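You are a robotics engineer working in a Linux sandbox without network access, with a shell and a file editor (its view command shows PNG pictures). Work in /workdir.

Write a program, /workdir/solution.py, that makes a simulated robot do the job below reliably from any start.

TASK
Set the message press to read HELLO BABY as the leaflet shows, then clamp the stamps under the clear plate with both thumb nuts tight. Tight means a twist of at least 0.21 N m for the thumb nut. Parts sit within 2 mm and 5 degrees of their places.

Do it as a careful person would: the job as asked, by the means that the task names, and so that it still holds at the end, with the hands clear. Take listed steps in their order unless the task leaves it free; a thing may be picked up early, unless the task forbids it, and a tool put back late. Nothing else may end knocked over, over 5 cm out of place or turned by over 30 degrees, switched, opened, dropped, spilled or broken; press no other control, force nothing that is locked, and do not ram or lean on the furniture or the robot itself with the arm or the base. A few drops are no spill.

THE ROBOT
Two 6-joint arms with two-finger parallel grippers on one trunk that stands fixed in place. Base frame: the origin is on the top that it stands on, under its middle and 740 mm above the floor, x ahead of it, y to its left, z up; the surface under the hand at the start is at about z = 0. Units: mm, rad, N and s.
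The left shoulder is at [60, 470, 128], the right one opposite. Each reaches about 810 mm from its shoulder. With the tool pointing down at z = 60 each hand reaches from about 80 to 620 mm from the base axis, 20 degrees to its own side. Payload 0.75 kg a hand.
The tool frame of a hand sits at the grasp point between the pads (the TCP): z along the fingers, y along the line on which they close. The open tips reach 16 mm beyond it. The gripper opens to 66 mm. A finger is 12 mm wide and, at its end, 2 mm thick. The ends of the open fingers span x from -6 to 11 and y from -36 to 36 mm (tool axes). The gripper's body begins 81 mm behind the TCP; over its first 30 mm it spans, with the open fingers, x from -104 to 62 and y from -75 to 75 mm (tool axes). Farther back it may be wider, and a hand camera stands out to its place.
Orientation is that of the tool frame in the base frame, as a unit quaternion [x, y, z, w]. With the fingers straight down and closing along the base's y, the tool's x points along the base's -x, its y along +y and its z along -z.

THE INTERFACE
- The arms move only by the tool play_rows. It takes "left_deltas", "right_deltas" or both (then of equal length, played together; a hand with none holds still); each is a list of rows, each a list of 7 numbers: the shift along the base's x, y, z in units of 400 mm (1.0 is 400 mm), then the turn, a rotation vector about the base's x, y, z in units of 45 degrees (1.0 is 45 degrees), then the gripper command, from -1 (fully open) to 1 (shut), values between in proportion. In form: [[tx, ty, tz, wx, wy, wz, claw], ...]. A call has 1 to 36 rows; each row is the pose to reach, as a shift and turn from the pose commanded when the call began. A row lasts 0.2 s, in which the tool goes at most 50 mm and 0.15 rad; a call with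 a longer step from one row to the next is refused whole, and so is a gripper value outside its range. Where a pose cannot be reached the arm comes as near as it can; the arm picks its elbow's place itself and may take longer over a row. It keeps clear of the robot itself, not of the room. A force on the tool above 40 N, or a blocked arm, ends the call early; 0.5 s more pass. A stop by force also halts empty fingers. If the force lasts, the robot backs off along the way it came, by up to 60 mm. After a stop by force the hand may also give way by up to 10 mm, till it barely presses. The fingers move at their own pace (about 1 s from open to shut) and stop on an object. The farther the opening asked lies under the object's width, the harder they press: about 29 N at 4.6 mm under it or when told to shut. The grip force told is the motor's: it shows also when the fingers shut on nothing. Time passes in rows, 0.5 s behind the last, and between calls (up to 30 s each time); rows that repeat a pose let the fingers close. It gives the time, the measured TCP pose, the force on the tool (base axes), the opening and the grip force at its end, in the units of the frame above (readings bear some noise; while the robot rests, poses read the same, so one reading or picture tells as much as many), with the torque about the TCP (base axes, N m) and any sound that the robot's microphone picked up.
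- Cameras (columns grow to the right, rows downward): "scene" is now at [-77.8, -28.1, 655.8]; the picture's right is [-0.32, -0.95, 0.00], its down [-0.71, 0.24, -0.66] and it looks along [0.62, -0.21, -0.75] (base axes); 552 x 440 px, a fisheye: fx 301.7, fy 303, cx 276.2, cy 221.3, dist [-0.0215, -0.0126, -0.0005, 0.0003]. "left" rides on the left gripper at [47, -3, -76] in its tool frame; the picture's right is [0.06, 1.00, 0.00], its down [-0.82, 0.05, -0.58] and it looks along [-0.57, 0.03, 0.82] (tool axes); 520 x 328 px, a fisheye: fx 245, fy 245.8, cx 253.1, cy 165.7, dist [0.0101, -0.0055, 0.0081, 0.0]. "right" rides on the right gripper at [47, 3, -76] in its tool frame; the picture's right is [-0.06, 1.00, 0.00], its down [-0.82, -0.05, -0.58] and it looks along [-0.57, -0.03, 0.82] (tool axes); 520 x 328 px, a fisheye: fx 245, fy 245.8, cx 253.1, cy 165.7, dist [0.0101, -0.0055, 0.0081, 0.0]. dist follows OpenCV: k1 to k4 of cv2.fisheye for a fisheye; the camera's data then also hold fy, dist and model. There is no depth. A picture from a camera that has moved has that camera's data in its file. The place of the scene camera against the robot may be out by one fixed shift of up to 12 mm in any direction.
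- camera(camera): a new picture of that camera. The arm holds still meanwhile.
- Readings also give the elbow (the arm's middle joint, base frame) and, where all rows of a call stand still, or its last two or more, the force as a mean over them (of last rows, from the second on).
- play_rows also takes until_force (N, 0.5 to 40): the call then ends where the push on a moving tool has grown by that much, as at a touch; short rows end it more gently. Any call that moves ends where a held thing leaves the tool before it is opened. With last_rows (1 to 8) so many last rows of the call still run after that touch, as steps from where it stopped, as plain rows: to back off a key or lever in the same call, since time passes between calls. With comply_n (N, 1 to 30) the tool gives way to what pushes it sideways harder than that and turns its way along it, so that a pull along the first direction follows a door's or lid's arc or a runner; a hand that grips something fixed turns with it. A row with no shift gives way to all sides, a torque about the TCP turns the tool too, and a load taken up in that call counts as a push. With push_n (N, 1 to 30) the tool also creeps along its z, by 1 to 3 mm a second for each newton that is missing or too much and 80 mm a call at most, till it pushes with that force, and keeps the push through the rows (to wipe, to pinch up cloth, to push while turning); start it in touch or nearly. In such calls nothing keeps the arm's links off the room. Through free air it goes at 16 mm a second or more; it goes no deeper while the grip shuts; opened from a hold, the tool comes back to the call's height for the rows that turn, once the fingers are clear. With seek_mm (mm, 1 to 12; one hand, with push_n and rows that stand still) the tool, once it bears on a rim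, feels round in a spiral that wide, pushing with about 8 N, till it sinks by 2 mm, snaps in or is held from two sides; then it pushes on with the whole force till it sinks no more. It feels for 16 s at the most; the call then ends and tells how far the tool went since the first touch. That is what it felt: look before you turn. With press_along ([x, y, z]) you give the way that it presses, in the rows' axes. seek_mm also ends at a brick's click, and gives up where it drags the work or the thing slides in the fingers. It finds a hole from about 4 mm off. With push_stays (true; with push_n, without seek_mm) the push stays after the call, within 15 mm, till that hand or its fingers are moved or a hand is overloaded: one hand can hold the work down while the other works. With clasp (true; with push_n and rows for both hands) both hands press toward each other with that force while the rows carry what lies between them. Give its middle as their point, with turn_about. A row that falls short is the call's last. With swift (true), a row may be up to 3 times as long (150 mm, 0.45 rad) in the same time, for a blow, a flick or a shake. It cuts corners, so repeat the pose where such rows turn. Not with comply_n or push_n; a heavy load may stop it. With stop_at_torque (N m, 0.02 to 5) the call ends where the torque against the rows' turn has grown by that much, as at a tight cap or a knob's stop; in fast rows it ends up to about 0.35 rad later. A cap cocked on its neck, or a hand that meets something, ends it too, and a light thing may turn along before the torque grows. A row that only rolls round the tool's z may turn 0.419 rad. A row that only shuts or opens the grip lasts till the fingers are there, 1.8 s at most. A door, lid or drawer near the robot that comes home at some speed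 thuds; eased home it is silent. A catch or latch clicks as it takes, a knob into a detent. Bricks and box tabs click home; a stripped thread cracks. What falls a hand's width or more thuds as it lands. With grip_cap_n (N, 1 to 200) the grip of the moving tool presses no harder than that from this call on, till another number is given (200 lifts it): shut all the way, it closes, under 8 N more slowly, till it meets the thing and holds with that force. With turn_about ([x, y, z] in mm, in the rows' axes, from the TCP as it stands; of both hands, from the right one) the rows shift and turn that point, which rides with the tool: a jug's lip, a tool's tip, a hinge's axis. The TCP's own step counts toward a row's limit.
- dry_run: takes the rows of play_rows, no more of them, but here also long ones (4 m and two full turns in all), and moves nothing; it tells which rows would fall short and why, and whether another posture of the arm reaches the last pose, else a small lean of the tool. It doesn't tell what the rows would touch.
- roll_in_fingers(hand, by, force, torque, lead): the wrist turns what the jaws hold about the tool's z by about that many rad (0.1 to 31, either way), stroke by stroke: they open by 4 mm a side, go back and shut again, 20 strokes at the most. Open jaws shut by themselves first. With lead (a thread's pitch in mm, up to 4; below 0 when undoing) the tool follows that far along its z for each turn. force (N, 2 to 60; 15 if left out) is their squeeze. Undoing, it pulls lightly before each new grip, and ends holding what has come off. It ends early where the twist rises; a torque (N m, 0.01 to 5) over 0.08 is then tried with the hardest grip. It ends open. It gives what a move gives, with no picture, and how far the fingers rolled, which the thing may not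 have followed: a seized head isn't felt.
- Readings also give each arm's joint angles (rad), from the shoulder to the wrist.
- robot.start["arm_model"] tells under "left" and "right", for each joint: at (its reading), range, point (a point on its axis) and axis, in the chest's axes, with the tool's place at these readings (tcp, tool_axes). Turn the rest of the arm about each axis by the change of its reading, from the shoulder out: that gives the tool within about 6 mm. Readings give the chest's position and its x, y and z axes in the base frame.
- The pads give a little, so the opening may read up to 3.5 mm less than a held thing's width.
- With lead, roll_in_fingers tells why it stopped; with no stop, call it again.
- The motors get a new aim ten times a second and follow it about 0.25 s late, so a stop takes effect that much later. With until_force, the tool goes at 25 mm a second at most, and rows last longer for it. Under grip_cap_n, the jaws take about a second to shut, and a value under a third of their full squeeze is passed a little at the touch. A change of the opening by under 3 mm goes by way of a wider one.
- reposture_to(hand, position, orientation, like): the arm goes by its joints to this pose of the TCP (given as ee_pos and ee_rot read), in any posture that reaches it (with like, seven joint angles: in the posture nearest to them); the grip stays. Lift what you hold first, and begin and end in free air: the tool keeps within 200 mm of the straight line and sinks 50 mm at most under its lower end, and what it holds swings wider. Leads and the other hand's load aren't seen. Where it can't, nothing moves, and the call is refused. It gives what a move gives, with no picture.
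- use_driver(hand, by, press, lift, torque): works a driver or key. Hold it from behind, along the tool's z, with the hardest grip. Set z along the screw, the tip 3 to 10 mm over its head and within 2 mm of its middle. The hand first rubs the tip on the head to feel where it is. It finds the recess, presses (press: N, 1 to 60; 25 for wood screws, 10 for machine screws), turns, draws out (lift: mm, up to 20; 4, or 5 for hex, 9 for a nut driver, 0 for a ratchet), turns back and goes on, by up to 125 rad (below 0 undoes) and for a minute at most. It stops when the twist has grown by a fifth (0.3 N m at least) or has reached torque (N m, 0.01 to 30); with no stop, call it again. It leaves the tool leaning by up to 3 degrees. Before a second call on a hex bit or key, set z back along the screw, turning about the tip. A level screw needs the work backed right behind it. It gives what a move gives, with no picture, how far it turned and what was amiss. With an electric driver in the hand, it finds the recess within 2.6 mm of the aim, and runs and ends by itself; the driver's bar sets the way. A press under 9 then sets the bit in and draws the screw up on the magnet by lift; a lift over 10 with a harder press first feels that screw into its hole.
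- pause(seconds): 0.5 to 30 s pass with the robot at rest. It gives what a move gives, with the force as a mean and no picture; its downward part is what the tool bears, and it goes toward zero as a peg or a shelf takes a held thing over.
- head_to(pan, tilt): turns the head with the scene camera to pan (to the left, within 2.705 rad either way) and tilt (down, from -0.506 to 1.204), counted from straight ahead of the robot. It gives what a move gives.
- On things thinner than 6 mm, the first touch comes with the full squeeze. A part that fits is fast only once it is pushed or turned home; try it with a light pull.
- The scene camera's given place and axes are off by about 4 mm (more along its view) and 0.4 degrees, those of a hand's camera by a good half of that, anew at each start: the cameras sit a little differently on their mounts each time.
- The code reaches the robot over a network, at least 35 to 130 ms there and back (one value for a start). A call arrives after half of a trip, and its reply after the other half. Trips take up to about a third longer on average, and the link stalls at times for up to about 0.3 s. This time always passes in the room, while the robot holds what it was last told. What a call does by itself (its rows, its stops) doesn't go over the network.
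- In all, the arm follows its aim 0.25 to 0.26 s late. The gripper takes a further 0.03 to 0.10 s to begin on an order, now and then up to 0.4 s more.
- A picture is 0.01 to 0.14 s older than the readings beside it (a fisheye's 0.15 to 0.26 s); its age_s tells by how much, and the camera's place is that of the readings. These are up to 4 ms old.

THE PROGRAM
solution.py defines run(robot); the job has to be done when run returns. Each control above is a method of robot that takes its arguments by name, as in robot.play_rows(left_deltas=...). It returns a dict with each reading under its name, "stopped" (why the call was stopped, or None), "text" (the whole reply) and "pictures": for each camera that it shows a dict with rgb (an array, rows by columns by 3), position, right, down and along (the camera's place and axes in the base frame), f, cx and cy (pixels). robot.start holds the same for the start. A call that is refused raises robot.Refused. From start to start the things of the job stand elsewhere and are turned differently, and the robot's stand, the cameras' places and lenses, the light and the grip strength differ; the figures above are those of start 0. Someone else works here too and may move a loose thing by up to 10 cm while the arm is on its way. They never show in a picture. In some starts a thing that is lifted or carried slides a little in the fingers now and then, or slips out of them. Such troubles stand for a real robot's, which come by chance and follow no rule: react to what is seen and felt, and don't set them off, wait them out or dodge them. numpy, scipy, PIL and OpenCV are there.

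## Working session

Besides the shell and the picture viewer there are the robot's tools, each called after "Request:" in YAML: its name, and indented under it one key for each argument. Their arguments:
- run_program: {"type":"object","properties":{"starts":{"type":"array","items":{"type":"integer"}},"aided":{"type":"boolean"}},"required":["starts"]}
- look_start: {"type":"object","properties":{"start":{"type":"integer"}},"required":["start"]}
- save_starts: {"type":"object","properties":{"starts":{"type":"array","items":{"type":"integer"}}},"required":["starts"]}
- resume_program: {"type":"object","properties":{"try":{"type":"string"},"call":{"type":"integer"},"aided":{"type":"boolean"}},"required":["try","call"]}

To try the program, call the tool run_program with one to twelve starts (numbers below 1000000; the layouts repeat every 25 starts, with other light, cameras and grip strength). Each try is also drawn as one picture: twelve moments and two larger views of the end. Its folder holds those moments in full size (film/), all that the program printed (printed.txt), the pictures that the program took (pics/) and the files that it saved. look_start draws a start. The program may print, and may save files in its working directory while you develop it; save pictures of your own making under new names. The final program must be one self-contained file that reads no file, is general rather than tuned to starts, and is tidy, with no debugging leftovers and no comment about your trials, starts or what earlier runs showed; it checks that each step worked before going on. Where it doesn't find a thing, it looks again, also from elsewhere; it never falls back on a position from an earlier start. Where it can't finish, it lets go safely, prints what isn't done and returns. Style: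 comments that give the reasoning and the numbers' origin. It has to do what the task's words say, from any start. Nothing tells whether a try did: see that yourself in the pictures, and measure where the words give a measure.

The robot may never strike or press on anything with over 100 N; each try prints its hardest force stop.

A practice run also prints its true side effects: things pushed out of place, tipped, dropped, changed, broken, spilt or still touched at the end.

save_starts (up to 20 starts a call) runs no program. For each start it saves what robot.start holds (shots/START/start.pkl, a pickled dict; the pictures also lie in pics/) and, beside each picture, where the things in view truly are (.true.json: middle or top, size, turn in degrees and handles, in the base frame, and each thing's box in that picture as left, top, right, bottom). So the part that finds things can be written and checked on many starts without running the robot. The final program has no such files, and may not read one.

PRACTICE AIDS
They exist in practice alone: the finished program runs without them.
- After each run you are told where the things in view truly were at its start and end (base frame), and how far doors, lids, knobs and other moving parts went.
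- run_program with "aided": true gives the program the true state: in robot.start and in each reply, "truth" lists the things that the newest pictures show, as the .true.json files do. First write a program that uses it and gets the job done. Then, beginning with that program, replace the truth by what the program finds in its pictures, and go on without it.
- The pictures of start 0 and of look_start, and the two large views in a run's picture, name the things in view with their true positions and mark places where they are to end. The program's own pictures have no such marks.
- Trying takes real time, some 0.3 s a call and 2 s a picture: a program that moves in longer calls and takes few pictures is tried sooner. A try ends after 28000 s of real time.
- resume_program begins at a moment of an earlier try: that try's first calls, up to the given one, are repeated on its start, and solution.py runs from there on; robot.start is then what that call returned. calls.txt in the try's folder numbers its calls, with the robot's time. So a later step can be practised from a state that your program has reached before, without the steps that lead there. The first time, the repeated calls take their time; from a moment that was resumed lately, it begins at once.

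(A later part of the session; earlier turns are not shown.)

```bash
cd /workdir; cat src/e_arm.py src/d_kin.py
```

```text
# ------------------------------------------------------------------ moving a soft arm

FULL_OPENING = 66.0
ROW_MM, ROW_RAD = 42.0, 0.125       # a full step; the robot takes 50 mm and 0.15 rad a row
READING_ERROR = 1.3e-3              # the joints are read in steps of 1.5 mrad


class Arm:
    """One arm with its camera. Poses are where the tool truly is, as far as the camera has shown."""

    def __init__(self, robot, name):
        self.robot, self.name = robot, name
        self.link = Linkage(robot.start["arm_model"][name], np.array(robot.start["chest position"]))
        self.reply = robot.start
        self.q = self.reading()
        # A joint moves only once its aim leads it by this much (rad); the first guess is refined on the way.
        self.friction = np.array([4.2, 10.0, 8.5, 3.0, 3.0, 4.0]) * 1e-3
        self.way = np.zeros(6)
        self.doubt = np.array([np.full(6, 0.005 ** 2), np.zeros(6), (0.2 * self.friction) ** 2])
        self.aim = self.aim_for(self.q, self.way)
        self.asked, self.touching = FULL_OPENING, False
        self.load, self.held = None, None       # what the fingers hold, and its pose in the tool's frame
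        self.idle = [0.13]                      # twists read while the wrist rolled freely, in N m
        self.errors = np.zeros(10)
        self.base = np.eye(4)           # the robot's base frame on the scene camera's map
        self.mount = inverse(self.link.forward(self.q)) @ View(robot.start["pictures"][name]).pose

    def reading(self):
        return np.array(self.reply[self.name + "_joint angles"])[JOINTS]

    @property
    def opening(self):
        return self.reply[self.name + "_grip_width"]

    @property
    def pose(self):
        return self.pose_at(self.q)

    @property
    def held_up(self):
        """How far the hand stays above where it was sent, in mm."""
        return self.pose_at(self.reading())[2, 3] - self.pose[2, 3]

    @property
    def rolled(self):
        return self.link.hand * self.q[5]

    @property
    def twist(self):
        """The torque against a clockwise roll, the wrist's own friction included."""
        return self.reply[self.name + "_moment"][2]

    @property
    def shoulder(self):
        return apply(self.base, self.link.shoulder)

    def bend(self, q):
        """True minus read joint angles: six offsets, and four gives that grow with the load."""
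        (upper, fore, twist, hand), errors = self.link.loads(q), self.errors
        return errors[:6] + (0, errors[6] * upper + errors[7] * fore, errors[8] * (fore - 1), errors[9] * twist,
                             errors[9] * hand, 0)

    def pose_at(self, q):
        return self.base @ self.link.forward(q + self.bend(q))

    def takes(self, q, margin):
        """Whether q keeps a margin from the joints' limits, and from a straight elbow or wrist."""
        inside = np.all((q > self.link.limits[:, 0] + margin) & (q < self.link.limits[:, 1] - margin))
        return inside and q[2] - self.link.crank > 0.16 + 2 * margin and q[4] > 0.1 + 2 * margin and abs(q[3]) < 1.7

    def joints_for(self, p, margin=0.06):
        """The readings that put the tool at p, or None."""
        q = self.link.backward(inverse(self.base) @ p)
        if q is None:
            return None
        q = q - self.bend(q)
        return q if self.takes(q, margin) else None

    def aim_for(self, q, way):
        """The command that holds the joints at q: against their sag, and against the friction of their last way."""
        upper, fore, twist, hand = self.link.loads(q)
        sag = np.array([0, 15 * upper + 7.5 * fore, 11 * fore, 8 * twist, 10 * hand, 0]) * 1e-3
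        return self.link.forward(q - sag + self.friction * way)

    def straight(self, start, p):
        """Joint path along a straight line of the tool, or None."""
        first = self.pose_at(start)
        shift, turn = p[:3, 3] - first[:3, 3], rotvec(p[:3, :3] @ first[:3, :3].T)
        count = 1 + int(max(np.linalg.norm(shift) / 15, np.linalg.norm(turn) / 0.1))
        path = [start]
        for share in np.arange(1, count + 1) / count:
            q = self.joints_for(pose(first[:3, 3] + share * shift, rot(share * turn) @ first[:3, :3]), 0.02)
            if q is None or np.abs(q - path[-1]).max() > 0.6:
                return None
            path.append(q)
        return path[1:]

    def go(self, *poses, **options):
        """Moves in straight lines through the poses."""
        path = [self.q]
        for p in poses:
            part = self.straight(path[-1], p)
            if part is None:
                raise Trouble(f"the {self.name} arm does not reach {np.round(p[:3, 3])}")
            path += part
        self.follow(path, **options)

    def follow(self, path, **options):
        """Moves along a joint path, easing in and out so that the joints do not swing past its end."""
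        frames = [self.link.forward(q) for q in path]
        steps = [to_twist(inverse(a) @ b) for a, b in zip(frames, frames[1:])]
        length = np.cumsum([0] + [1e-6 + max(np.linalg.norm(s[:3]) / ROW_MM, np.linalg.norm(s[3:]) / ROW_RAD)
                                  for s in steps])
        marks, step = [length[-1]], 0.06
        while marks[-1] > step:
            marks.append(marks[-1] - step)
            step = min(2.2 * step, 1, 0.3 + 0.5 * marks[-1])
        self.play([np.array([np.interp(mark, length, joint) for joint in np.transpose(path)]) for mark in marks[::-1]],
                  **options)

    def roll(self, angle, step, **options):
        """Rolls the wrist alone to this angle, counted clockwise from above, by up to step a row."""
        goal = np.r_[self.q[:5], self.link.hand * angle]
        self.play(np.linspace(self.q, goal, 2 + int(abs(angle - self.rolled) / step))[1:], rest=2, **options)

    def rows(self, aims):
        return {self.name + "_deltas": [[*map(float, (a[:3, 3] - self.aim[:3, 3]) / 400),
                                         *map(float, rotvec(a[:3, :3] @ self.aim[:3, :3].T) / (45 * DEG)),
                                         1 - 2 * self.asked / FULL_OPENING] for a in aims]}

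    def play(self, path, opening=None, touching=False, rest=1, **options):
        """Plays one row for each joint vector. With touching, the hand may be held back by what it meets."""
        self.asked = self.asked if opening is None else opening
        before, way_before, q, aims = self.q, self.way, self.q, [self.aim]
        for after in path:
            self.way = np.where(np.abs(after - q) > 2e-4, np.sign(after - q), self.way)
            q, last = after, aims[-1]
            step = to_twist(inverse(last) @ self.aim_for(q, self.way))
            most = 0.147 if np.abs(step[:5]).max() > 1e-6 else 0.415        # a pure roll may be faster
            parts = 1 + int(max(np.linalg.norm(step[:3]) / 49, np.linalg.norm(step[3:]) / most))
            aims += [last @ from_twist(step * (i + 1) / parts) for i in range(parts)]
        aims = aims[1:] + aims[-1:] * rest
        for first in range(0, len(aims), 36):
            self.reply = self.robot.play_rows(**self.rows(aims[first:first + 36]), **options)
            self.aim = aims[first:first + 36][-1]
            if self.reply["stopped"] or "out of reach" in self.reply["text"]:
                self.lose_track()
                raise Trouble(f"the {self.name} arm was stopped: {self.reply['stopped'] or 'out of reach'}")
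        self.touching = touching
        if touching:
            self.q = q
        else:
            self.settle(q, self.way - way_before, np.linalg.norm(q - before))

    def settle(self, planned, turned, travel):
        """A Kalman filter for each joint weighs plan against reading, and learns the friction from reversals."""
        place, both, friction = self.doubt
        place = place + 2 * turned * both + turned ** 2 * friction + 0.0004 ** 2 + (0.006 * min(travel, 1)) ** 2
        both = both + turned * friction
        surprise, total = self.reading() - planned, place + READING_ERROR ** 2
        self.q = self.reading() + np.clip((place / total - 1) * surprise, -0.0025, 0.0025)
        self.friction = np.clip(self.friction - both / total * np.clip(surprise, -0.006, 0.006), 1e-3, 0.02)
        self.doubt = np.array([place - place ** 2 / total, both - place * both / total,
                               friction - both ** 2 / total + 0.0001 ** 2])
        self.aim = self.aim_for(self.q, self.way)

    def lose_track(self):
        """After a stop or one of the robot's own routines, the command lies near the readings."""
        self.q, self.way = self.reading(), np.zeros(6)
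        self.aim = self.aim_for(self.q, self.way)
        self.doubt[:2] = ((0.02 ** 2,), (0,))

    def grip(self, opening, **options):
        """Moves only the fingers; such a row lasts till they are there."""
        self.asked = opening
        row = [0.0] * 6 + [1 - 2 * opening / FULL_OPENING]
        self.reply = self.robot.play_rows(**{self.name + "_deltas": [row, row]}, **options)

    def look(self):
        """A picture of the hand's camera, placed by the joints and with the fingers masked."""
        view = View(self.robot.camera(camera=self.name)["pictures"][self.name])
        view.pose = self.pose_at(self.reading() if self.touching else self.q) @ self.mount
        self.mask_fingers(view, self.opening)
        return view

    def mask_fingers(self, view, opening):
        mask = np.zeros(view.grey.shape, np.uint8)
        for side in (1, -1):
            points = np.vstack([finger_slice(opening, side, back) for back in range(0, 60, 6)])
            outline = view.project(apply(inverse(self.mount), points))
            cv2.fillConvexPoly(mask, cv2.convexHull(outline.round().astype(np.int32)), 1)
        view.covered = view.covered | (cv2.dilate(mask, np.ones((7, 7), np.uint8)) > 0)

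# ------------------------------------------------------------------ an arm's geometry

JOINTS = [0, 1, 3, 4, 5, 6]     # the readings list seven joints, of which the third is fixed


class Linkage:
    """Waist, shoulder, elbow and a roll-pitch-roll wrist, with the sizes of the robot's arm model."""

    def __init__(self, model, chest):
        points = np.array(model["point"])[JOINTS] + chest
        self.limits = np.array(model["range"])[JOINTS]
        self.hand = float(np.sign(model["axis"][0][2]))
        self.shoulder = points[1]
        reach = points[2] - points[1]
        self.upper = np.linalg.norm(reach)
        self.crank = math.atan2((reach @ rot((0, 0, self.hand * model["at"][0])))[0], reach[2]) - model["at"][1]
        self.fore = np.linalg.norm(points[4] - points[2])
        self.tool = np.linalg.norm(np.array(model["tcp"]) + chest - points[4])

    def frames(self, q):
        """The frames behind the waist, shoulder, elbow, forearm roll and wrist, and the tool's."""
        s = self.hand
        steps = (pose(self.shoulder, rot((0, 0, s * q[0]))), pose(axes=rot((0, q[1], 0))),
                 pose(self.upper * np.array([math.sin(self.crank), 0, math.cos(self.crank)]), rot((0, q[2], 0))),
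                 flat(0, 0, self.fore, s * q[3]), pose(axes=rot((0, q[4], 0))), flat(0, 0, self.tool, s * q[5]))
        return list(itertools.accumulate(steps, np.matmul))

    def forward(self, q):
        return self.frames(q)[-1]

    def jacobian(self, q):
        frames = self.frames(q)
        axes = np.array([f[:3, 1] if i in (1, 2, 4) else self.hand * f[:3, 2] for i, f in enumerate(frames)])
        return np.c_[np.cross(axes, frames[-1][:3, 3] - np.array([f[:3, 3] for f in frames])), axes].T

    def backward(self, p):
        """Joint angles with the elbow up, or None beyond the arm's length."""
        x, y, z = p[:3, 3] - self.tool * p[:3, 2] - self.shoulder
        waist, out = math.atan2(y, x), math.hypot(x, y)
        length = math.hypot(out, z)
        cosine = (length ** 2 - self.upper ** 2 - self.fore ** 2) / (2 * self.upper * self.fore)
        if abs(cosine) >= 1:
            return None
        bend = math.acos(cosine)
        lift = math.atan2(out, z) - math.atan2(self.fore * math.sin(bend), self.upper + self.fore * cosine)
        wrist = (rot((0, 0, waist)) @ rot((0, lift + bend, 0))).T @ p[:3, :3]
        return np.array([self.hand * waist, lift - self.crank, bend + self.crank,
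                         self.hand * math.atan2(wrist[1, 2], wrist[0, 2]), math.acos(np.clip(wrist[2, 2], -1, 1)),
                         self.hand * math.atan2(wrist[2, 1], -wrist[2, 0])])

    def loads(self, q):
        """Measures of the weight's lever on the upper arm, the forearm and the hand."""
        frames = self.frames(q)
        lever = np.cross(frames[-1][:3, 2], UP)
        return np.array([math.sin(q[1] + self.crank), math.sin(q[1] + q[2]),
                         -self.hand * lever @ frames[3][:3, 2], -lever @ frames[4][:3, 1]])
```

```bash
cd /workdir; cat src/m_job.py
```

```text
# ------------------------------------------------------------------ the job

MESSAGE = "HELLOBABY"       # the leaflet sets it in this order, the far row first, then the plate and the nuts
ON_PLATE = 38.5             # the height of a tight nut's underside
STROKE = 2.9                # the wrist rolls 3.05 rad either way
# The twist has to reach 0.21 N m. The wrist's friction varies by 0.05 N m, so the aim lies well above that;
# weak fingers ride over the nut's lobes first, and then three tries with the lesser value have to do.
TIGHT, ENOUGH = 0.38, 0.27


class Job(Workplace):
    def sight_press(self, arm, view):
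        """Where this view shows the press: for the last mm only that counts, not the arm's readings."""
        letters = [(t.placed, t.letter) for t in self.things if t.placed and t.letter]
        hiding = [b for t in self.things if t.placed and not t.letter for b in moved(t.pose, t.opaque)]
        if arm.load is not None:
            hiding += moved(view.pose @ inverse(arm.mount) @ arm.held, arm.load.opaque)
        guess = inverse(view.pose) @ self.press
        for reaches in ((6, 2, 2), (14, 6, 2, 2)):
            fit = view.fit(press_lines(inverse(guess)[:3, 3], letters), guess, spread(reaches[0] / 2.5, 0.015), reaches,
                           others=moved(inverse(view.pose), hiding))
            note("  press", fit.quality, fit.count, to_twist(inverse(guess) @ fit.pose))  # DEV
            if fit.quality > 0.5:
                return view.pose @ fit.pose
        raise Trouble(f"the {arm.name} hand's camera does not find the press")

    def sight_load(self, arm, view, may_turn=True):
        """Where the load lies in the fingers. Between flat pads it can only slide along them and turn on them."""
        tool, turn = view.pose @ inverse(arm.mount), np.kron(np.eye(2), arm.held[:3, :3])
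        (p, quality), (slid, better) = (
            arm.load.fit(view, tool @ arm.held, turn.T @ spread((mm, 0.7, mm), (0.02, rad, 0.02)) @ turn, reaches)
            for mm, rad, reaches in ((1.2, 0.015, (5, 2, 2)), (5, 0.2 if may_turn else 0.015, (14, 6, 2, 2))))
        held = inverse(tool) @ (slid if better > quality + 0.08 else p)
        note("  load", quality, better, to_twist(inverse(arm.held) @ held), arm.opening)  # DEV
        if max(quality, better) > 0.45:
            arm.held = held

    def pick(self, thing, move):
        """Takes the thing up. Gives False if the last look shows that it needs another plan."""
        arm, grasp, letter, p = move.arm, move.grasp, thing.letter, thing.pose
        self.use(arm)
        self.space(arm).travel(raised(p @ grasp.tool, HOVER), move.opening)
        for _ in range(3):
            before, p = p, self.measure(thing, arm.look(), 14)
            if p is None:
                self.lose(thing, thing.pose)
                raise Trouble(f"the {thing} is no longer where it was")
            tool, off = p @ grasp.tool, to_twist(inverse(before @ grasp.tool) @ p @ grasp.tool)
            cost, opening = effort(Space(arm, self.boxes(thing)), thing.pose, grasp)
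            if cost == np.inf or thing.letter != letter or np.linalg.norm(off[3:]) > 15 * DEG:
                return False
            if np.linalg.norm(off[:3]) < 4 and opening == arm.asked:
                break
            arm.go(raised(tool, HOVER), opening=opening)
        arm.go(raised(tool, 16), tool, touching=True)
        if arm.held_up > 3.5:
            raise Trouble(f"the fingers met something above the {thing}")
        arm.grip(0)
        note("gripped", thing, arm.opening, arm.held_up)  # DEV
        if abs(arm.opening + 0.8 - grasp.width) > 2.5:
            raise Trouble(f"the fingers closed to {arm.opening} mm at the {thing}")
        arm.load, arm.held = thing, inverse(grasp.tool)
        arm.go(raised(tool, HOVER))
        self.sight_load(arm, arm.look())
        return True

    def let_go(self, arm):
        """Opens by little, so that the fingers stay clear of the neighbours, and draws straight up."""
        if arm.load is not None:
            arm.load.pose, arm.load = arm.pose_at(arm.reading()) @ arm.held, None
        arm.grip(min(arm.opening + 9, FULL_OPENING) if arm.asked == 0 else arm.asked)
        arm.follow([arm.q] + (arm.straight(arm.q, raised(arm.pose, 35)) or Space(arm, self.boxes()).aloft(arm.q) or [arm.q]))

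    def put_down(self, arm, p):
        """Feels for the table in steps of 3 mm, about 8 N each, as its height is known only to a few mm."""
        self.space(arm).travel(raised(p @ inverse(arm.held), 20))
        self.sight_load(arm, arm.look())
        for depth in range(1, 14, 3):
            arm.go(raised(p @ inverse(arm.held), -depth), touching=True)
            note("  down", depth, arm.held_up)  # DEV
            if arm.held_up > 2.5:
                break
        arm.go(raised(arm.pose, max(arm.held_up - 1.5, 0)), touching=True)
        self.let_go(arm)

    def push(self, arm, seat, tool):
        """Sends the tool there. Gives whether the load has passed the rim of its seat, and how far off it is."""
        arm.go(tool, touching=True)
        view = arm.look()
        # Down here the load's lower edges blend with the deck, and they alone would tell a turn.
        self.sight_load(arm, view, may_turn=False)
        there = inverse(self.sight_press(arm, view)) @ view.pose @ inverse(arm.mount) @ arm.held
        note("insert", to_twist(inverse(seat) @ there), arm.held_up)  # DEV
        return apply(inverse(seat) @ there, arm.load.feet)[:, 2].max() < arm.load.entry - 2.1, (there - seat)[:3, 3]

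    def insert(self, arm, seat):
        """Lowers the load into its seat (press frame), which takes it within about 1 mm.

        The soft arm lands some tenths of a mm off, anew each time, so a miss is lifted and tried again.
        """
        thing, random, offset = arm.load, np.random.default_rng(), np.zeros(3)
        self.space(arm).travel(raised(self.press @ seat @ inverse(arm.held), thing.entry + 13))
        for attempt in range(8):
            view = arm.look()
            self.sight_load(arm, view)
            if apply(seat @ inverse(arm.held), TIPS)[2] < DECK - 1:
                raise Trouble(f"the {thing} lies too deep in the fingers")
            goal = self.sight_press(arm, view) @ pose(offset) @ seat @ inverse(arm.held)
            note("attempt", attempt, apply(seat @ inverse(arm.held), TIPS)[2] - DECK)  # DEV
            # A mm of command beyond the rim presses with 2.5 N. The arm may stop 3 mm short, hence the second push.
            for height in (thing.entry - 4.2, thing.entry - 7):
                inside, miss = self.push(arm, seat, raised(goal, height))
                if inside:
                    break
            # A load let go on the rim would tip, so a second picture has to agree.
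            if inside and self.push(arm, seat, raised(goal, min(height, -0.5)))[0]:
                return
            offset = (0.5 * (offset - miss) + random.normal(0, 0.1 * attempt, 3)) * (1, 1, 0)
            arm.go(raised(goal, thing.entry + 13))
        raise Trouble(f"the {thing} does not go into its place")

    def seated(self, thing, view):
        """Whether the view, if there is one, shows the thing in the place where it has been set."""
        p = None if view is None else thing.seated(view, self.sight_press(self.active, view) @ thing.seat(thing.placed))
        if p is not None:
            thing.pose, thing.measured = p, True
        return p is not None

    def confirm(self, thing, view=None):
        """Checks a placed thing. Unless this view or two of three close looks show it seated, it counts as loose."""
        if self.seated(thing, view):
            return True
        votes = collections.Counter()
        for turn in (0, 120, 240):
            if 2 not in votes.values():
                view = self.look_at(thing.middle[:3, 3], 75, yaws=[turn + d for d in (0, 50, -50)])
                votes[self.seated(thing, view)] += 1
        if votes[True] < 2:
            print(f"the {thing} is not seen in its place")
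            thing.placed, thing.measured, thing.looks, self.lost = None, False, 0, thing.pose
        return votes[True] == 2

    def recover(self):
        """After a mishap: what is still held goes onto a free spot, and the hand draws up."""
        arm = self.active
        if arm is None:
            return
        thing = arm.load
        if thing is not None and thing.placed:
            arm.load = None
        elif thing is not None:
            arm.grip(0)
            if arm.opening < 15:
                arm.load = None
                self.lose(thing, arm.pose)
        if arm.load is not None:
            space, grasp = Space(arm, self.boxes(thing)), Grasp(inverse(arm.held), arm.opening, 0)
            boxes = self.boxes(thing) + robot_boxes(self.arms)
            for stance in stances(thing):
                for _, p in free_spots(thing, boxes, stance, lambda spot: 0.004 * apart(spot, arm.pose)):
                    if effort(space, p, grasp)[0] < 20:
                        return self.put_down(arm, p)
        self.let_go(arm)

    def bring(self, thing, move, at):
        """Carries out a move. Gives whether the thing is now seen in its place."""
        arm = move.arm
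        note("MOVE", thing, thing.pose[:3, 3], move.arm.name, move.cost, move.opening, move.final, move.end[:2, 3])  # DEV
        if not self.pick(thing, move):
            return False
        if not move.final:
            self.put_down(arm, move.end)
            return False
        self.insert(arm, inverse(self.press) @ move.end)
        thing.placed = at
        if isinstance(thing, Nut):
            # The thread takes under the light push, before the fingers let go.
            arm.roll(STROKE, 0.25, touching=True, stop_at_torque=0.3)
        self.let_go(arm)
        return self.confirm(thing, arm.look())

    def advance(self, kind, letter, at):
        """Brings a thing one move nearer to this place of the press. Gives it once it is there."""
        for thing in self.things:
            if thing.placed == at:
                return thing
        seat, things = self.press @ kind.seat(at), self.provide(kind, letter)
        if not things:
            raise Unfinished(f"no {kind.__name__.lower()} {letter or ''} was found")
        for thing in things:
            # It may have dropped into its place, and a nut there must not be pulled at.
            if thing.letter == letter and np.abs(thing.offset(seat, thing.pose) / (4, 4, 3, 0.1, 0.1, 0.1)).max() < 1:
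                thing.placed = at
                if self.confirm(thing):
                    return thing
        move, thing = min(((plan(t, seat, self.arms, self.boxes(t), self.active), t) for t in things),
                          key=lambda found: found[0].cost)
        if move.cost == np.inf:
            self.lose(thing, thing.pose)
            raise Trouble(f"the fingers find no room at the {thing}")
        try:
            return self.bring(thing, move, at) and thing
        except Trouble:
            thing.failed[move.arm.name, id(move.grasp)] += 1
            raise

    def persist(self, step, tries, failure):
        """Repeats a step till it gives a result, with the hand set free after each mishap."""
        for _ in range(tries):
            checkpoint(self)  # DEV
            try:
                if result := step():
                    return result
            except (Trouble, self.robot.Refused) as trouble:
                print(trouble)
                note("TROUBLE", trouble)  # DEV
                with contextlib.suppress(Trouble, self.robot.Refused):
                    self.recover()
        raise Unfinished(failure)

    def set_part(self, kind, letter, at):
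        return self.persist(functools.partial(self.advance, kind, letter, at), 25,
                            f"the {kind.__name__.lower()} {letter or ''} is not in its place")

    def set_message(self):
        stamps = [self.set_part(Stamp, letter, at) for letter, at in zip(MESSAGE, POCKETS)]
        # With the rows along the hand's x, the fingers hide none of them.
        view = self.look_at(apply(self.press, DECK * UP), 90, yaws=yaw_of(self.press) / DEG + np.array([90, 270]))
        return all([self.confirm(stamp, view) for stamp in stamps])

    def wound_back(self, arm, p):
        """Of the eight grasps of a nut at p, the one that leaves the wrist the longest stroke."""
        tools = [p @ grasp.tool for grasp in Nut.grasps if not grasp.drawback]
        reached = [(arm.link.hand * q[5], tool) for tool in tools if (q := arm.joints_for(tool)) is not None]
        if not reached:
            raise Trouble(f"the {arm.name} arm does not reach the nut")
        return min(reached, key=lambda found: found[0])[1]

    def grip_nut(self, arm, nut):
        """Takes the nut on its stud from just above it. Gives how high it still stands over the plate."""
        view = arm.look()
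        press, p = self.sight_press(arm, view), self.measure(nut, view, 8)
        there = None if p is None else inverse(press) @ p
        if there is None or apart(there, flat(*nut.placed)) > 2.5:
            self.confirm(nut)
            raise Trouble("the nut is not seen on its stud")
        tool = self.wound_back(arm, press @ flat(*there[:3, 3], yaw_of(there)))
        arm.go(raised(tool, 16), tool, touching=True)
        arm.grip(0)
        note("regrip", there[:3, 3], tilt_of(there) / DEG, yaw_of(there) / DEG % 45, arm.opening, arm.rolled, arm.held_up)  # DEV
        if abs(arm.opening - 26) > 3:
            raise Trouble(f"the fingers closed to {arm.opening} mm at the nut")
        return there[2, 3] - ON_PLATE

    def turn_nut(self, arm, gap):
        """One stroke. Gives the greatest twist that the nut has withstood in it.

        The thread advances 1 mm a turn, and the gap may be overrated by 1.5 mm; from there on the wrist goes in steps.
        Once the nut bears, its twist grows by 0.8 N m a radian.
        """
        gripped, first, most = arm.opening, arm.rolled, 0.0
        if gap > 1.6:
            arm.roll(min(arm.rolled + (gap - 1.5) * math.tau, STROKE), 0.25, touching=True, stop_at_torque=0.3)
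            arm.idle.append(arm.twist)
        while arm.rolled < STROKE - 0.05 and most < TIGHT and (most < 0.12 or arm.opening < gripped + 0.9):
            step = 0.04 if gap == -1 and arm.rolled < first + 0.15 else 0.4 if most < 0.12 and gap > -1 else 0.1
            arm.roll(min(arm.rolled + step, STROKE), 0.1, touching=True)
            twist = arm.twist - np.median(arm.idle)
            note("  twist", arm.rolled, arm.twist, twist, arm.opening)  # DEV
            if twist < 0.1 and most < 0.2:
                arm.idle.append(arm.twist)
            most = max(most, twist)
        return most

    def tighten(self, at):
        """Turns the nut on this stud till it is tight. Gives the twist that it withstands."""
        nut, twists = self.set_part(Nut, None, at), []
        arm = min(self.arms, key=lambda a: apart(nut.pose, pose(a.shoulder)))
        self.use(arm)
        self.space(arm).travel(raised(self.wound_back(arm, self.press @ flat(*at, nut.pose[2, 3])), HOVER), 44)
        for _ in range(16):
            gap = self.grip_nut(arm, nut)
            # Should the stroke be stopped, the next one goes in small steps.
            bore, nut.bears = nut.bears, True
            twists.append(self.turn_nut(arm, -1 if bore else gap))
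            nut.bears = twists[-1] > 0.2
            arm.grip(44)
            # A rolling wrist lets the other joints creep, so the readings say nothing about the command here.
            arm.go(raised(arm.pose, HOVER), touching=True)
            if twists[-1] > TIGHT or sum(twist > ENOUGH for twist in twists) >= 3:
                return max(twists)
            arm.roll(-2.55, 0.4, touching=True)
        raise Trouble("the nut does not get tight")

    def work(self):
        self.persist(self.prepare, 3, "the table could not be made out")
        self.persist(self.set_message, 3, "the message does not read right")
        self.set_part(Plate, None, (0, 0))
        # One nut may ease the other, so each is tried a second time.
        for at in STUDS + STUDS[::-1]:
            twist = self.persist(functools.partial(self.tighten, at), 4, "a nut is not tight")
            print(f"the nut at y = {at[1]} withstands {twist:.2f} N m")

    def leave(self):
        """Lets go of what is still held, and parks the hands."""
        if self.active is not None and self.active.load is not None:
            self.recover()
        self.use(None)
        return True
```

```bash
cd /workdir; cat src/a_geom.py src/b_view.py src/c_models.py
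```

```text
import collections
import contextlib
import functools
import itertools
import math

import cv2
import numpy as np
from scipy import ndimage

DEG = math.pi / 180
UP = np.array([0.0, 0.0, 1.0])


class Trouble(Exception):
    """A step did not work; the message tells what was seen or felt."""


class Unfinished(Exception):
    """The job cannot go on."""


# ------------------------------------------------------------------ poses (4 x 4, mm and rad)

def rot(vector):
    return cv2.Rodrigues(np.asarray(vector, float))[0]


def rotvec(matrix):
    return cv2.Rodrigues(np.ascontiguousarray(matrix[:3, :3]))[0].ravel()


def pose(place=(0, 0, 0), axes=np.eye(3)):
    result = np.eye(4)
    result[:3, :3], result[:3, 3] = axes, place
    return result


def flat(x, y, z=0.0, yaw=0.0):
    return pose((x, y, z), rot((0, 0, yaw)))


def inverse(p):
    return pose(-p[:3, :3].T @ p[:3, 3], p[:3, :3].T)


def apply(p, points):
    return np.asarray(points, float) @ p[:3, :3].T + p[:3, 3]


def from_twist(twist):
    return pose(twist[:3], rot(twist[3:]))


def to_twist(p):
    return np.r_[p[:3, 3], rotvec(p)]


def hand_down(yaw=0.0):
    """The tool's axes with the fingers straight down."""
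    return pose(axes=rot((0, 0, yaw)) @ rot((0, math.pi, 0)))


def raised(p, height):
    return pose((0, 0, height)) @ p


def yaw_of(p):
    return math.atan2(p[1, 0], p[0, 0])


def tilt_of(p):
    return math.acos(np.clip(p[2, 2], -1, 1))


def apart(a, b):
    """Distance on the table between two poses."""
    return float(np.hypot(*(a[:2, 3] - b[:2, 3])))


def wrap(angle):
    return (angle + math.pi) % (2 * math.pi) - math.pi


def unit(vectors):
    return vectors / (np.linalg.norm(vectors, axis=-1, keepdims=True) + 1e-12)


def spread(mm, rad):
    """Information matrix of a pose that is known to these standard deviations."""
    return np.diag(1 / np.r_[np.broadcast_to(mm, 3), np.broadcast_to(rad, 3)] ** 2)


def box(p, low, high):
    """A box in the frame p, as the pose of its middle and its half sizes."""
    low, high = np.asarray(low, float), np.asarray(high, float)
    return p @ pose((low + high) / 2), (high - low) / 2


def moved(p, boxes):
    return [(p @ middle, half) for middle, half in boxes]


def corners(boxes):
    signs = np.array(list(itertools.product((1, -1), repeat=3)))
    return np.vstack([apply(middle, signs * half) for middle, half in boxes])


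def column(p, radius, low, high):
    """An upright cylinder, as the four boxes of an octagon."""
    return [box(p @ flat(0, 0, 0, k * 45 * DEG), (-radius, -0.41 * radius, low), (radius, 0.41 * radius, high))
            for k in range(4)]


def clearance(points, boxes):
    """Least distance of the points from the boxes; below zero inside one."""
    if not boxes:
        return np.inf
    middles, halves = map(np.array, zip(*boxes))
    beyond = np.abs(middles[:, :3, :3].swapaxes(1, 2) @ (np.ascontiguousarray(points.T) - middles[:, :3, 3:]))
    beyond -= halves[..., None]
    deepest = beyond.max(axis=1).min()
    return float(deepest if deepest < 0 else np.sqrt((np.maximum(beyond, 0) ** 2).sum(axis=1).min()))


def hidden(points, boxes):
    """Which points (camera frame) lie behind one of the boxes."""
    result = np.zeros(len(points), bool)
    for middle, half in boxes:
        eye = -middle[:3, 3] @ middle[:3, :3]
        rays = points @ middle[:3, :3] + 1e-9
        # The box is shrunk a little so that it does not hide its own outline.
        a, b = (0.15 - half - eye) / rays, (half - 0.15 - eye) / rays
        enter, leave = np.minimum(a, b).max(axis=1), np.maximum(a, b).min(axis=1)
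        result |= (enter < leave) & (enter < 1) & (leave > 0)
    return result


# ------------------------------------------------------------------ pictures and outline fitting

STEP, INK, TEAL, PINK, DARK, CLEAR = range(6)      # what a picture shows across a line of a model


def lines(path, kind, pitch, margin=1.5, closed=False):
    """Samples (place, direction, kind) along a polyline; blur rounds corners, so they are left out."""
    path = np.asarray(path, float)
    samples = []
    for a, b in zip(path, np.roll(path, -1, axis=0) if closed else path[1:]):
        length = np.linalg.norm(b - a)
        inner = max(length - 2 * margin, 0.0)
        count = int(inner / pitch) + 1
        for s in (np.arange(count) + 0.5) / count * inner + (length - inner) / 2:
            samples.append(np.r_[a + (b - a) * s / length, (b - a) / length, kind])
    return np.array(samples)


def rectangle(half_x, half_y, z, kind, pitch, margin=1.5, at=(0, 0)):
    path = [(at[0] + sx * half_x, at[1] + sy * half_y, z) for sx, sy in ((1, 1), (-1, 1), (-1, -1), (1, -1))]
    return lines(path, kind, pitch, margin, closed=True)


def circle(radius, z, kind, count, at=(0, 0)):
    a = np.arange(count) * 2 * math.pi / count
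    c, s, zero = np.cos(a), np.sin(a), np.zeros(count)
    return np.c_[at[0] + radius * c, at[1] + radius * s, zero + z, -s, c, zero, zero + kind]


def placed(p, samples):
    return np.c_[apply(p, samples[:, :3]), samples[:, 3:6] @ p[:3, :3].T, samples[:, 6]]


class View:
    """A picture with its lens, the camera's pose, and a mask of what the fingers cover."""

    def __init__(self, picture):
        self.focal = np.array([picture["f"], picture.get("fy", picture["f"])])
        self.centre = np.array([picture["cx"], picture["cy"]])
        self.bend = np.asarray(picture.get("dist", np.zeros(4)), float)
        axes = np.array([picture["right"], picture["down"], picture["along"]], float).T
        u, _, vt = np.linalg.svd(axes)
        self.pose = pose(picture["position"], u @ vt)
        self.rgb = np.asarray(picture["rgb"], np.float32)
        red, green, blue = np.moveaxis(self.rgb, 2, 0)
        self.grey = self.rgb.mean(axis=2)
        self.layers = np.dstack([self.grey, red - green, blue - green])
        self.size = np.array(self.grey.shape[::-1])
        # The fisheye leaves the corners of the picture black.
        black = ndimage.binary_opening(self.rgb.max(axis=2) < 14, iterations=2)
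        self.covered = ndimage.binary_dilation(black, iterations=4)

    def _bent(self, angle):
        return angle * (1 + sum(k * angle ** (2 * i + 2) for i, k in enumerate(self.bend)))

    def project(self, points):
        """Pixels of points in the camera's frame."""
        radius = np.hypot(points[..., 0], points[..., 1]) + 1e-9
        angle = np.minimum(np.arctan2(radius, points[..., 2]), 1.5)
        return points[..., :2] * (self._bent(angle) / radius)[..., None] * self.focal + self.centre

    def pixels(self, points):
        """Pixels of points in the base frame."""
        return self.project(apply(inverse(self.pose), points))

    def rays(self, pixels):
        plane = (np.asarray(pixels, float) - self.centre) / self.focal
        bent = np.linalg.norm(plane, axis=-1) + 1e-9
        angle = bent
        for _ in range(5):
            angle = angle * bent / self._bent(angle)
        return np.concatenate([plane * (np.sin(angle) / bent)[..., None], np.cos(angle)[..., None]], axis=-1)

    def on_level(self, pixels, height):
        """Where the pixels' rays meet a level plane."""
        rays = self.rays(pixels) @ self.pose[:3, :3].T
        return self.pose[:3, 3] + rays * ((height - self.pose[2, 3]) / np.minimum(rays[..., 2], -1e-3))[..., None]

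    def sample(self, image, pixels):
        grid = pixels.astype(np.float32).reshape(-1, pixels.shape[-2], 2)
        values = cv2.remap(image, grid, None, cv2.INTER_LINEAR, borderMode=cv2.BORDER_REPLICATE)
        return values.reshape(pixels.shape[:-1] + image.shape[2:])

    def shows(self, pixels):
        inside = np.all((pixels > 2) & (pixels < self.size - 3), axis=-1)
        columns, rows = np.moveaxis(np.clip(np.round(pixels), 0, self.size - 1).astype(int), -1, 0)
        return inside & ~self.covered[rows, columns]

    def answers(self, samples, reach):
        """How strongly the picture shows each sample's (camera frame) line, at offsets across it."""
        points, directions, kind = samples[:, :3], samples[:, 3:6], samples[:, 6]
        at = self.project(points)
        along = unit(self.project(points + 0.3 * directions) - at)
        normal = np.c_[along[:, 1], -along[:, 0]]       # to the left, where a signed outline has its inside
        offsets = np.arange(-reach - 4, reach + 4.1, 0.5)
        track = at[:, None] + normal[:, None] * offsets[None, :, None]
        profile = sum(self.sample(self.layers, track + side * along[:, None]) for side in (-1, 0, 1)) / 3
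        slope = ndimage.gaussian_filter1d(profile, 1.3 + reach / 10, axis=1, order=1) * 2
        answer = np.sqrt(slope[..., 0] ** 2 + 2 * (slope[..., 1:] ** 2).sum(axis=2))
        answer[kind == TEAL] = -2 * slope[kind == TEAL, :, 1]
        answer[kind == PINK] = slope[kind == PINK, :, 1]
        answer[kind == DARK] = -slope[kind == DARK, :, 0]
        if np.any(kind == CLEAR):
            # The clear plate takes about 4 % of the red from what lies under it; far stronger steps are not its edge.
            tint = profile[kind == CLEAR, :, 1] / (profile[kind == CLEAR, :, 0] + 8)
            faint = -1000 * ndimage.gaussian_filter1d(tint, 1.8 + reach / 10, axis=1, order=1)
            answer[kind == CLEAR] = faint * (ndimage.maximum_filter1d(np.abs(faint), 11, axis=1) < 22)
        if np.any(kind == INK):
            # An ink stroke is 1.7 mm wide: the filter is matched to its width in this picture.
            width = 1.7 * self.focal[0] / np.linalg.norm(points[kind == INK], axis=1).mean()
            sigma = max(0.9, 0.35 * width)
            bend = ndimage.gaussian_filter1d(profile[kind == INK, :, 0], 2 * sigma, axis=1, order=2)
            answer[kind == INK] = 4 * sigma * bend
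        return at, normal, offsets[7:-7], answer[:, 7:-7]

    def slopes(self, p, local, normal):
        """How far each point moves along its normal, in pixels, per mm and rad of the model's pose."""
        points = apply(p, local)
        at = self.project(points)
        slope = np.stack([np.einsum("ij,ij->i", self.project(points + 0.05 * axis) - at, normal) / 0.05
                          for axis in p[:3, :3].T], axis=1)
        return np.c_[slope, np.cross(local, slope)]

    def fit(self, samples, guess, prior, reaches=(6, 2, 2), own=(), others=(), start=None):
        """Moves a model (its pose in the camera's frame) till its lines lie on the picture's.

        prior is the information on the guess; own (model frame) and others (camera frame) are boxes
        that may hide lines. Each reach is how many pixels are searched across the lines in one round.
        """
        p, result = guess if start is None else start, Fit(guess, np.zeros((6, 6)), 0.0, 0)
        for reach in reaches:
            points = apply(p, samples[:, :3])
            seen = samples[self.shows(self.project(points)) & ~hidden(points, moved(p, own) + list(others))]
            if len(seen) < 6:
                break
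            at, normal, offsets, answer = self.answers(placed(p, seen), reach)
            jacobian, off = self.slopes(p, seen[:, :3], normal), to_twist(inverse(guess) @ p)
            if reach > 3:
                p = p @ from_twist(best_step(answer, offsets, jacobian, prior, off))
                continue
            shift, weight = nearest_peaks(answer, offsets)
            step = np.zeros(6)
            for _ in range(5):
                # Cauchy weights; neighbouring samples err alike, so each counts as good to 0.7 pixel.
                miss = shift - jacobian @ step
                trust = weight / (1 + (miss / (0.25 * reach)) ** 2) / 0.7 ** 2
                information = jacobian.T @ (jacobian * trust[:, None])
                step += np.linalg.solve(information + prior, jacobian.T @ (trust * miss) - prior @ (off + step))
            p = p @ from_twist(step)
            result = Fit(p, information, float(np.mean(weight * np.exp(-0.5 * (miss / 0.8) ** 2))), len(seen))
        return result


def best_step(answer, offsets, jacobian, prior, off):
    """Random search for the step that most lines favour together, so that no single one traps the fit."""
    merit = np.clip(answer, -3, 30)
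    merit = np.pad(merit / (np.abs(merit) + 8), ((0, 0), (1, 1)))
    # Steps are drawn from the prior, narrowed so that the lines stay within the offsets searched.
    width = np.linalg.inv(prior + jacobian.T @ jacobian / len(jacobian) * (2.5 / offsets[-1]) ** 2)
    middle, random, best = np.zeros(6), np.random.default_rng(0), (-np.inf, None)
    for _ in range(5):
        steps = middle + random.standard_normal((800, 6)) @ np.linalg.cholesky(width).T
        steps[0] = middle if best[1] is None else best[1]
        places = np.clip(np.round((steps @ jacobian.T - offsets[0]) * 2).astype(int) + 1, 0, merit.shape[1] - 1)
        scores = merit[np.arange(len(merit)), places].sum(axis=1)
        scores -= 0.5 * np.einsum("ij,jk,ik->i", steps + off, prior, steps + off)
        top = steps[np.argsort(-scores)[:20]]
        best, middle = (scores.max(), top[0]), top[:5].mean(axis=0)
        width = 0.2 * width + 0.8 * np.cov(top.T)
    return best[1]


def nearest_peaks(answer, offsets):
    """The offset of the likeliest line for each sample, and a weight (zero: none found)."""
    peaks = (answer[:, 1:-1] >= answer[:, :-2]) & (answer[:, 1:-1] > answer[:, 2:])
    merit = peaks * np.sqrt(np.clip(answer[:, 1:-1], 0, 25)) * np.exp(-0.5 * (offsets[1:-1] / (0.6 * offsets[-1])) ** 2)
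    best, rows = merit.argmax(axis=1) + 1, np.arange(len(answer))
    before, top, after = answer[rows, best - 1], answer[rows, best], answer[rows, best + 1]
    shift = offsets[best] + np.clip(0.25 * (before - after) / (before - 2 * top + after - 1e-9), -0.5, 0.5)
    # The grain gives slopes of about 1 grey level a pixel; from 6 on an edge counts in full.
    return shift, np.clip((top - 1.2) / 5, 0, 1) * (merit.max(axis=1) > 0)


class Fit:
    """A fitted pose, its information matrix, the share of lines that agree, and how many were in view."""

    def __init__(self, p, information, quality, count):
        self.pose, self.information, self.quality, self.count = p, information, quality, count


# ------------------------------------------------------------------ the things, in mm
# All sizes were measured in close pictures from the hand cameras.

# A fingertip ends 16.6 mm beyond the TCP and its middle lies 3.3 mm toward the camera.
TIPS = np.array([3.3, 0.0, 16.6])


def finger_lines(opening):
    """The three straight outlines of each finger that the hand's camera sees (tool frame)."""
    outlines = (((7.3, 0.05, 16.6), (1.7, 0.05, 16.6), 1.2), ((-5.7, 1.2, 4.8), (-17.8, 4.6, -28.8), 3),
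                ((15.4, 17.3, -18.6), (10.2, 6.9, 6.6), 2.3))
    samples = []
    for side in (1, -1):
        for a, b, pitch in outlines:
            ends = (np.array([a, b]) + (0, opening / 2, 0)) * (1, side, 1)
            samples.append(lines(ends[::side], DARK, pitch, margin=0))
    return np.vstack(samples)


def finger_slice(opening, side, back):
    """Corners of a finger's cross-section so far behind its tip."""
    half, inner, outer = 4.9 + 0.36 * back, opening / 2 + 0.1 * back, opening / 2 + 2.8 + 0.41 * back
    narrow = 4.9 + 0.21 * back
    return np.array([(TIPS[0] + x, side * y, TIPS[2] - back)
                     for x, y in ((-half, inner), (half, inner), (narrow, outer), (-narrow, outer))])


@functools.cache
def hand_points(opening):
    """Points all over the fingers, the gripper's cross-shaped body, its camera and the wrist (tool frame)."""
    slices = [finger_slice(opening, side, back) for side in (1, -1) for back in (0, 4, 8, 13, 20, 30, 45, 65)]
    fingers = np.vstack(slices + [(s + np.roll(s, 1, axis=0)) / 2 for s in slices])
    body = [(x, y, z) for xs, ys, zs in (((-30, 0, 30), range(-75, 76, 15), (-81, -111)),
                                         (np.linspace(-104, 62, 11), (-25, 0, 25), (-81, -111)),
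                                         ((35, 62), (-22, 0, 22), (-68,)),
                                         ((-35, 0, 35), (-35, 0, 35), (-145, -180, -215)))
            for x in xs for y in ys for z in zs]
    return np.vstack([fingers, body])


# A stamp's frame lies under its foot; x is the letter's up and y its left.
HEAD = box(np.eye(4), (-12.85, -10.75, 5), (12.85, 10.75, 22))
FOOT = box(np.eye(4), (-9, -6.5, 0), (9, 6.5, 5))
FACE = 22.0

# Each letter's strokes, as (right, up) from the middle of the face.
LETTERS = {
    "A": [[(-6.2, -8.3), (0, 8.3), (6.2, -8.3)], [(-4.2, -3.1), (4.2, -3.1)]],
    "B": [[(-5.2, 0), (2.3, 0), (4.7, 2.2), (4.7, 6.1), (2.3, 8.3), (-5.2, 8.3), (-5.2, -8.3), (2.6, -8.3),
           (5.7, -6), (5.7, -2.3), (2.3, 0)]],
    "E": [[(5.2, 8.3), (-5.2, 8.3), (-5.2, -8.3), (5.2, -8.3)], [(-5.2, 0), (3.1, 0)]],
    "F": [[(5.2, 8.3), (-5.2, 8.3), (-5.2, -8.3)], [(-5.2, 0), (3.1, 0)]],
    "H": [[(-5.2, 8.3), (-5.2, -8.3)], [(5.2, 8.3), (5.2, -8.3)], [(-5.2, 0), (5.2, 0)]],
    "L": [[(-5.2, 8.3), (-5.2, -8.3), (5.2, -8.3)]],
    "O": [[(-2.6, 8.3), (2.6, 8.3), (5.7, 5), (5.7, -5), (2.6, -8.3), (-2.6, -8.3), (-5.7, -5), (-5.7, 5),
           (-2.6, 8.3)]],
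    "R": [[(-5.2, -8.3), (-5.2, 8.3), (2.6, 8.3), (5.2, 6.1), (5.2, 2.4), (2.6, 0.2), (-5.2, 0.2)],
          [(-0.3, 0.2), (5.3, -8.3)]],
    "V": [[(-6.2, 8.3), (0, -8.3), (6.2, 8.3)]],
    "Y": [[(-5.7, 8.3), (0, 0), (5.7, 8.3)], [(0, 0), (0, -8.3)]],
}


def strokes(letter):
    """A letter's strokes in the stamp's frame; they print 3 % smaller than drawn above."""
    return [np.array([(0.967 * up, -0.972 * right, FACE) for right, up in stroke]) for stroke in LETTERS.get(letter, ())]


def edges(block, pitch):
    middle, (x, y, z) = block
    uprights = [lines([(a * x, b * y, -z), (a * x, b * y, z)], STEP, pitch, 2) for a in (1, -1) for b in (1, -1)]
    return placed(middle, np.vstack([rectangle(x, y, side * z, STEP, pitch, 2) for side in (1, -1)] + uprights))


@functools.cache
def stamp_lines(letter, foot=False):
    """The head's edges and the letter's strokes; the foot shows only on a stamp that has tipped over."""
    parts = [edges(HEAD, 2.5)] + [lines(stroke, INK, 1.5, 1.3) for stroke in strokes(letter)]
    return np.vstack(parts + [edges(FOOT, 2)[edges(FOOT, 2)[:, 2] < 4.9]] * foot)


# The press's frame lies on the table under its middle, with x away from the robot.
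DECK, SEAT = 22.0, 11.0         # heights of the deck, and of a seated stamp's lowest point
POCKETS = [(21.95, (2 - i) * 25.57) for i in range(5)] + [(-21.95, (1.5 - i) * 25.57) for i in range(4)]


def press_lines(eye, letters=()):
    """The deck, its brackets, the (pocket, letter)s set so far and the other pockets, seen from eye (press frame)."""
    samples = [rectangle(43.95, 100, DECK, STEP, 5, 4)]
    for at, letter in letters:
        face = stamp_lines(letter)[stamp_lines(letter)[:, 2] > FACE - 0.1]
        samples.append(placed(flat(*at, SEAT), face[::2]))
    for at in sorted(set(POCKETS) - dict(letters).keys()):
        ledge = rectangle(10.9, 9.3, DECK - 7.9, DARK, 4.5, 2, at)
        rays = eye - ledge[:, :3]
        hiding = (rays[:, 0] * ledge[:, 4] - rays[:, 1] * ledge[:, 3]) / rays[:, 2] * 7.9
        samples += [rectangle(13.2, 11.4, DECK, DARK, 4.5, 3, at), ledge[hiding < 1.4]]
    bracket = np.array([(44.5, 76), (54.95, 76), (54.95, 112), (24, 112), (24, 100.5)])
    for signs in itertools.product((1, -1), repeat=2):
        samples.append(lines(np.c_[bracket * signs, np.full(5, DECK - 1.9)], STEP, 5, 2))
    return np.vstack(samples)


def facing(samples, eye):
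    """Which samples of a level outline lie on its side toward the eye."""
    rays = eye - samples[:, :3]
    return rays[:, 0] * samples[:, 4] > rays[:, 1] * samples[:, 3]


# The plate's frame lies under its middle, with y along it as on the press.
STUDS = [(0, 84), (0, -84)]
KNOB = box(np.eye(4), (-12, -12, 19), (12, 12, 35))
SHEET = box(np.eye(4), (-39, -99, 0), (39, 99, 5))


def plate_lines(eye, dark=False):
    """The outlines of sheet and knob. Flat on the table the sheet looks dark; elsewhere only its tint shows."""
    knob = circle(14, 31.3, TEAL, 28), circle(13.4, 18.7, TEAL, 28)
    sheet = [rectangle(39.2, 99, 1, STEP, 5, 8) if dark else rectangle(40, 100.3, z, CLEAR, 5, 8) for z in (4.7, 0.3)]
    return np.vstack([ring[facing(ring, eye) == near] for rings in (sheet, knob) for near, ring in enumerate(rings)])


# A nut is a disc with eight lobes, one of them along x, on a narrower hub.
def nut_lines(eye):
    def ring(z, kind):
        angles = (np.arange(8)[:, None] * 45 + (-15, -7, 0, 7, 15)).ravel() * DEG + np.array([[0], [0.01]])
        radii = 13.25 + 1.1 * np.abs(np.cos(4 * angles))
        at, ahead = np.stack([radii * np.cos(angles), radii * np.sin(angles), np.full(angles.shape, z)], axis=-1)
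        return np.c_[at, unit(ahead - at), np.full(len(at), kind)]

    near = facing(ring(15, PINK), eye)
    return np.vstack([ring(15, PINK)[~near], ring(15, STEP)[near], ring(5, PINK)[near], circle(3.14, 15, DARK, 12)])


def press_boxes(p):
    """The base plate, the deck in its brackets, and the two studs on their posts."""
    posts = [box(p @ flat(*at), (-r, -r, 0), (r, r, top)) for at in STUDS for r, top in ((9, 33), (3, 49))]
    return [box(p, (-64, -122, 0), (64, 122, 8)), box(p, (-55, -112, 0), (55, 112, 20)),
            box(p, (-44, -100, 0), (44, 100, DECK))] + posts


def leaflet_box(p, depth, margin=0):
    """The leaflet is 420 mm wide and leans back by 193 mm over 265 mm; p lies on its lower edge."""
    return box(p @ pose(axes=rot((0, math.atan2(193, 265), 0))), (0, -210 - margin, 0), (depth, 210 + margin, 328))


# The robot's own parts: the mast leans back from its collar and flange; an arm's base has a housing behind it.
FLANGE = column(flat(0, 0), 40, 0, 60) + column(flat(0, 0), 52, 0, 30)
MAST = FLANGE + column(pose((0, 0, 70), rot((0, -0.3, 0))), 29, -20, 450)


def base_boxes(shoulder):
    p = flat(*shoulder[:2])
    return column(p, 78, 0, 175) + column(p, 105, 0, 20) + [box(p, (-200, -55, 0), (0, 55, 75))]
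```

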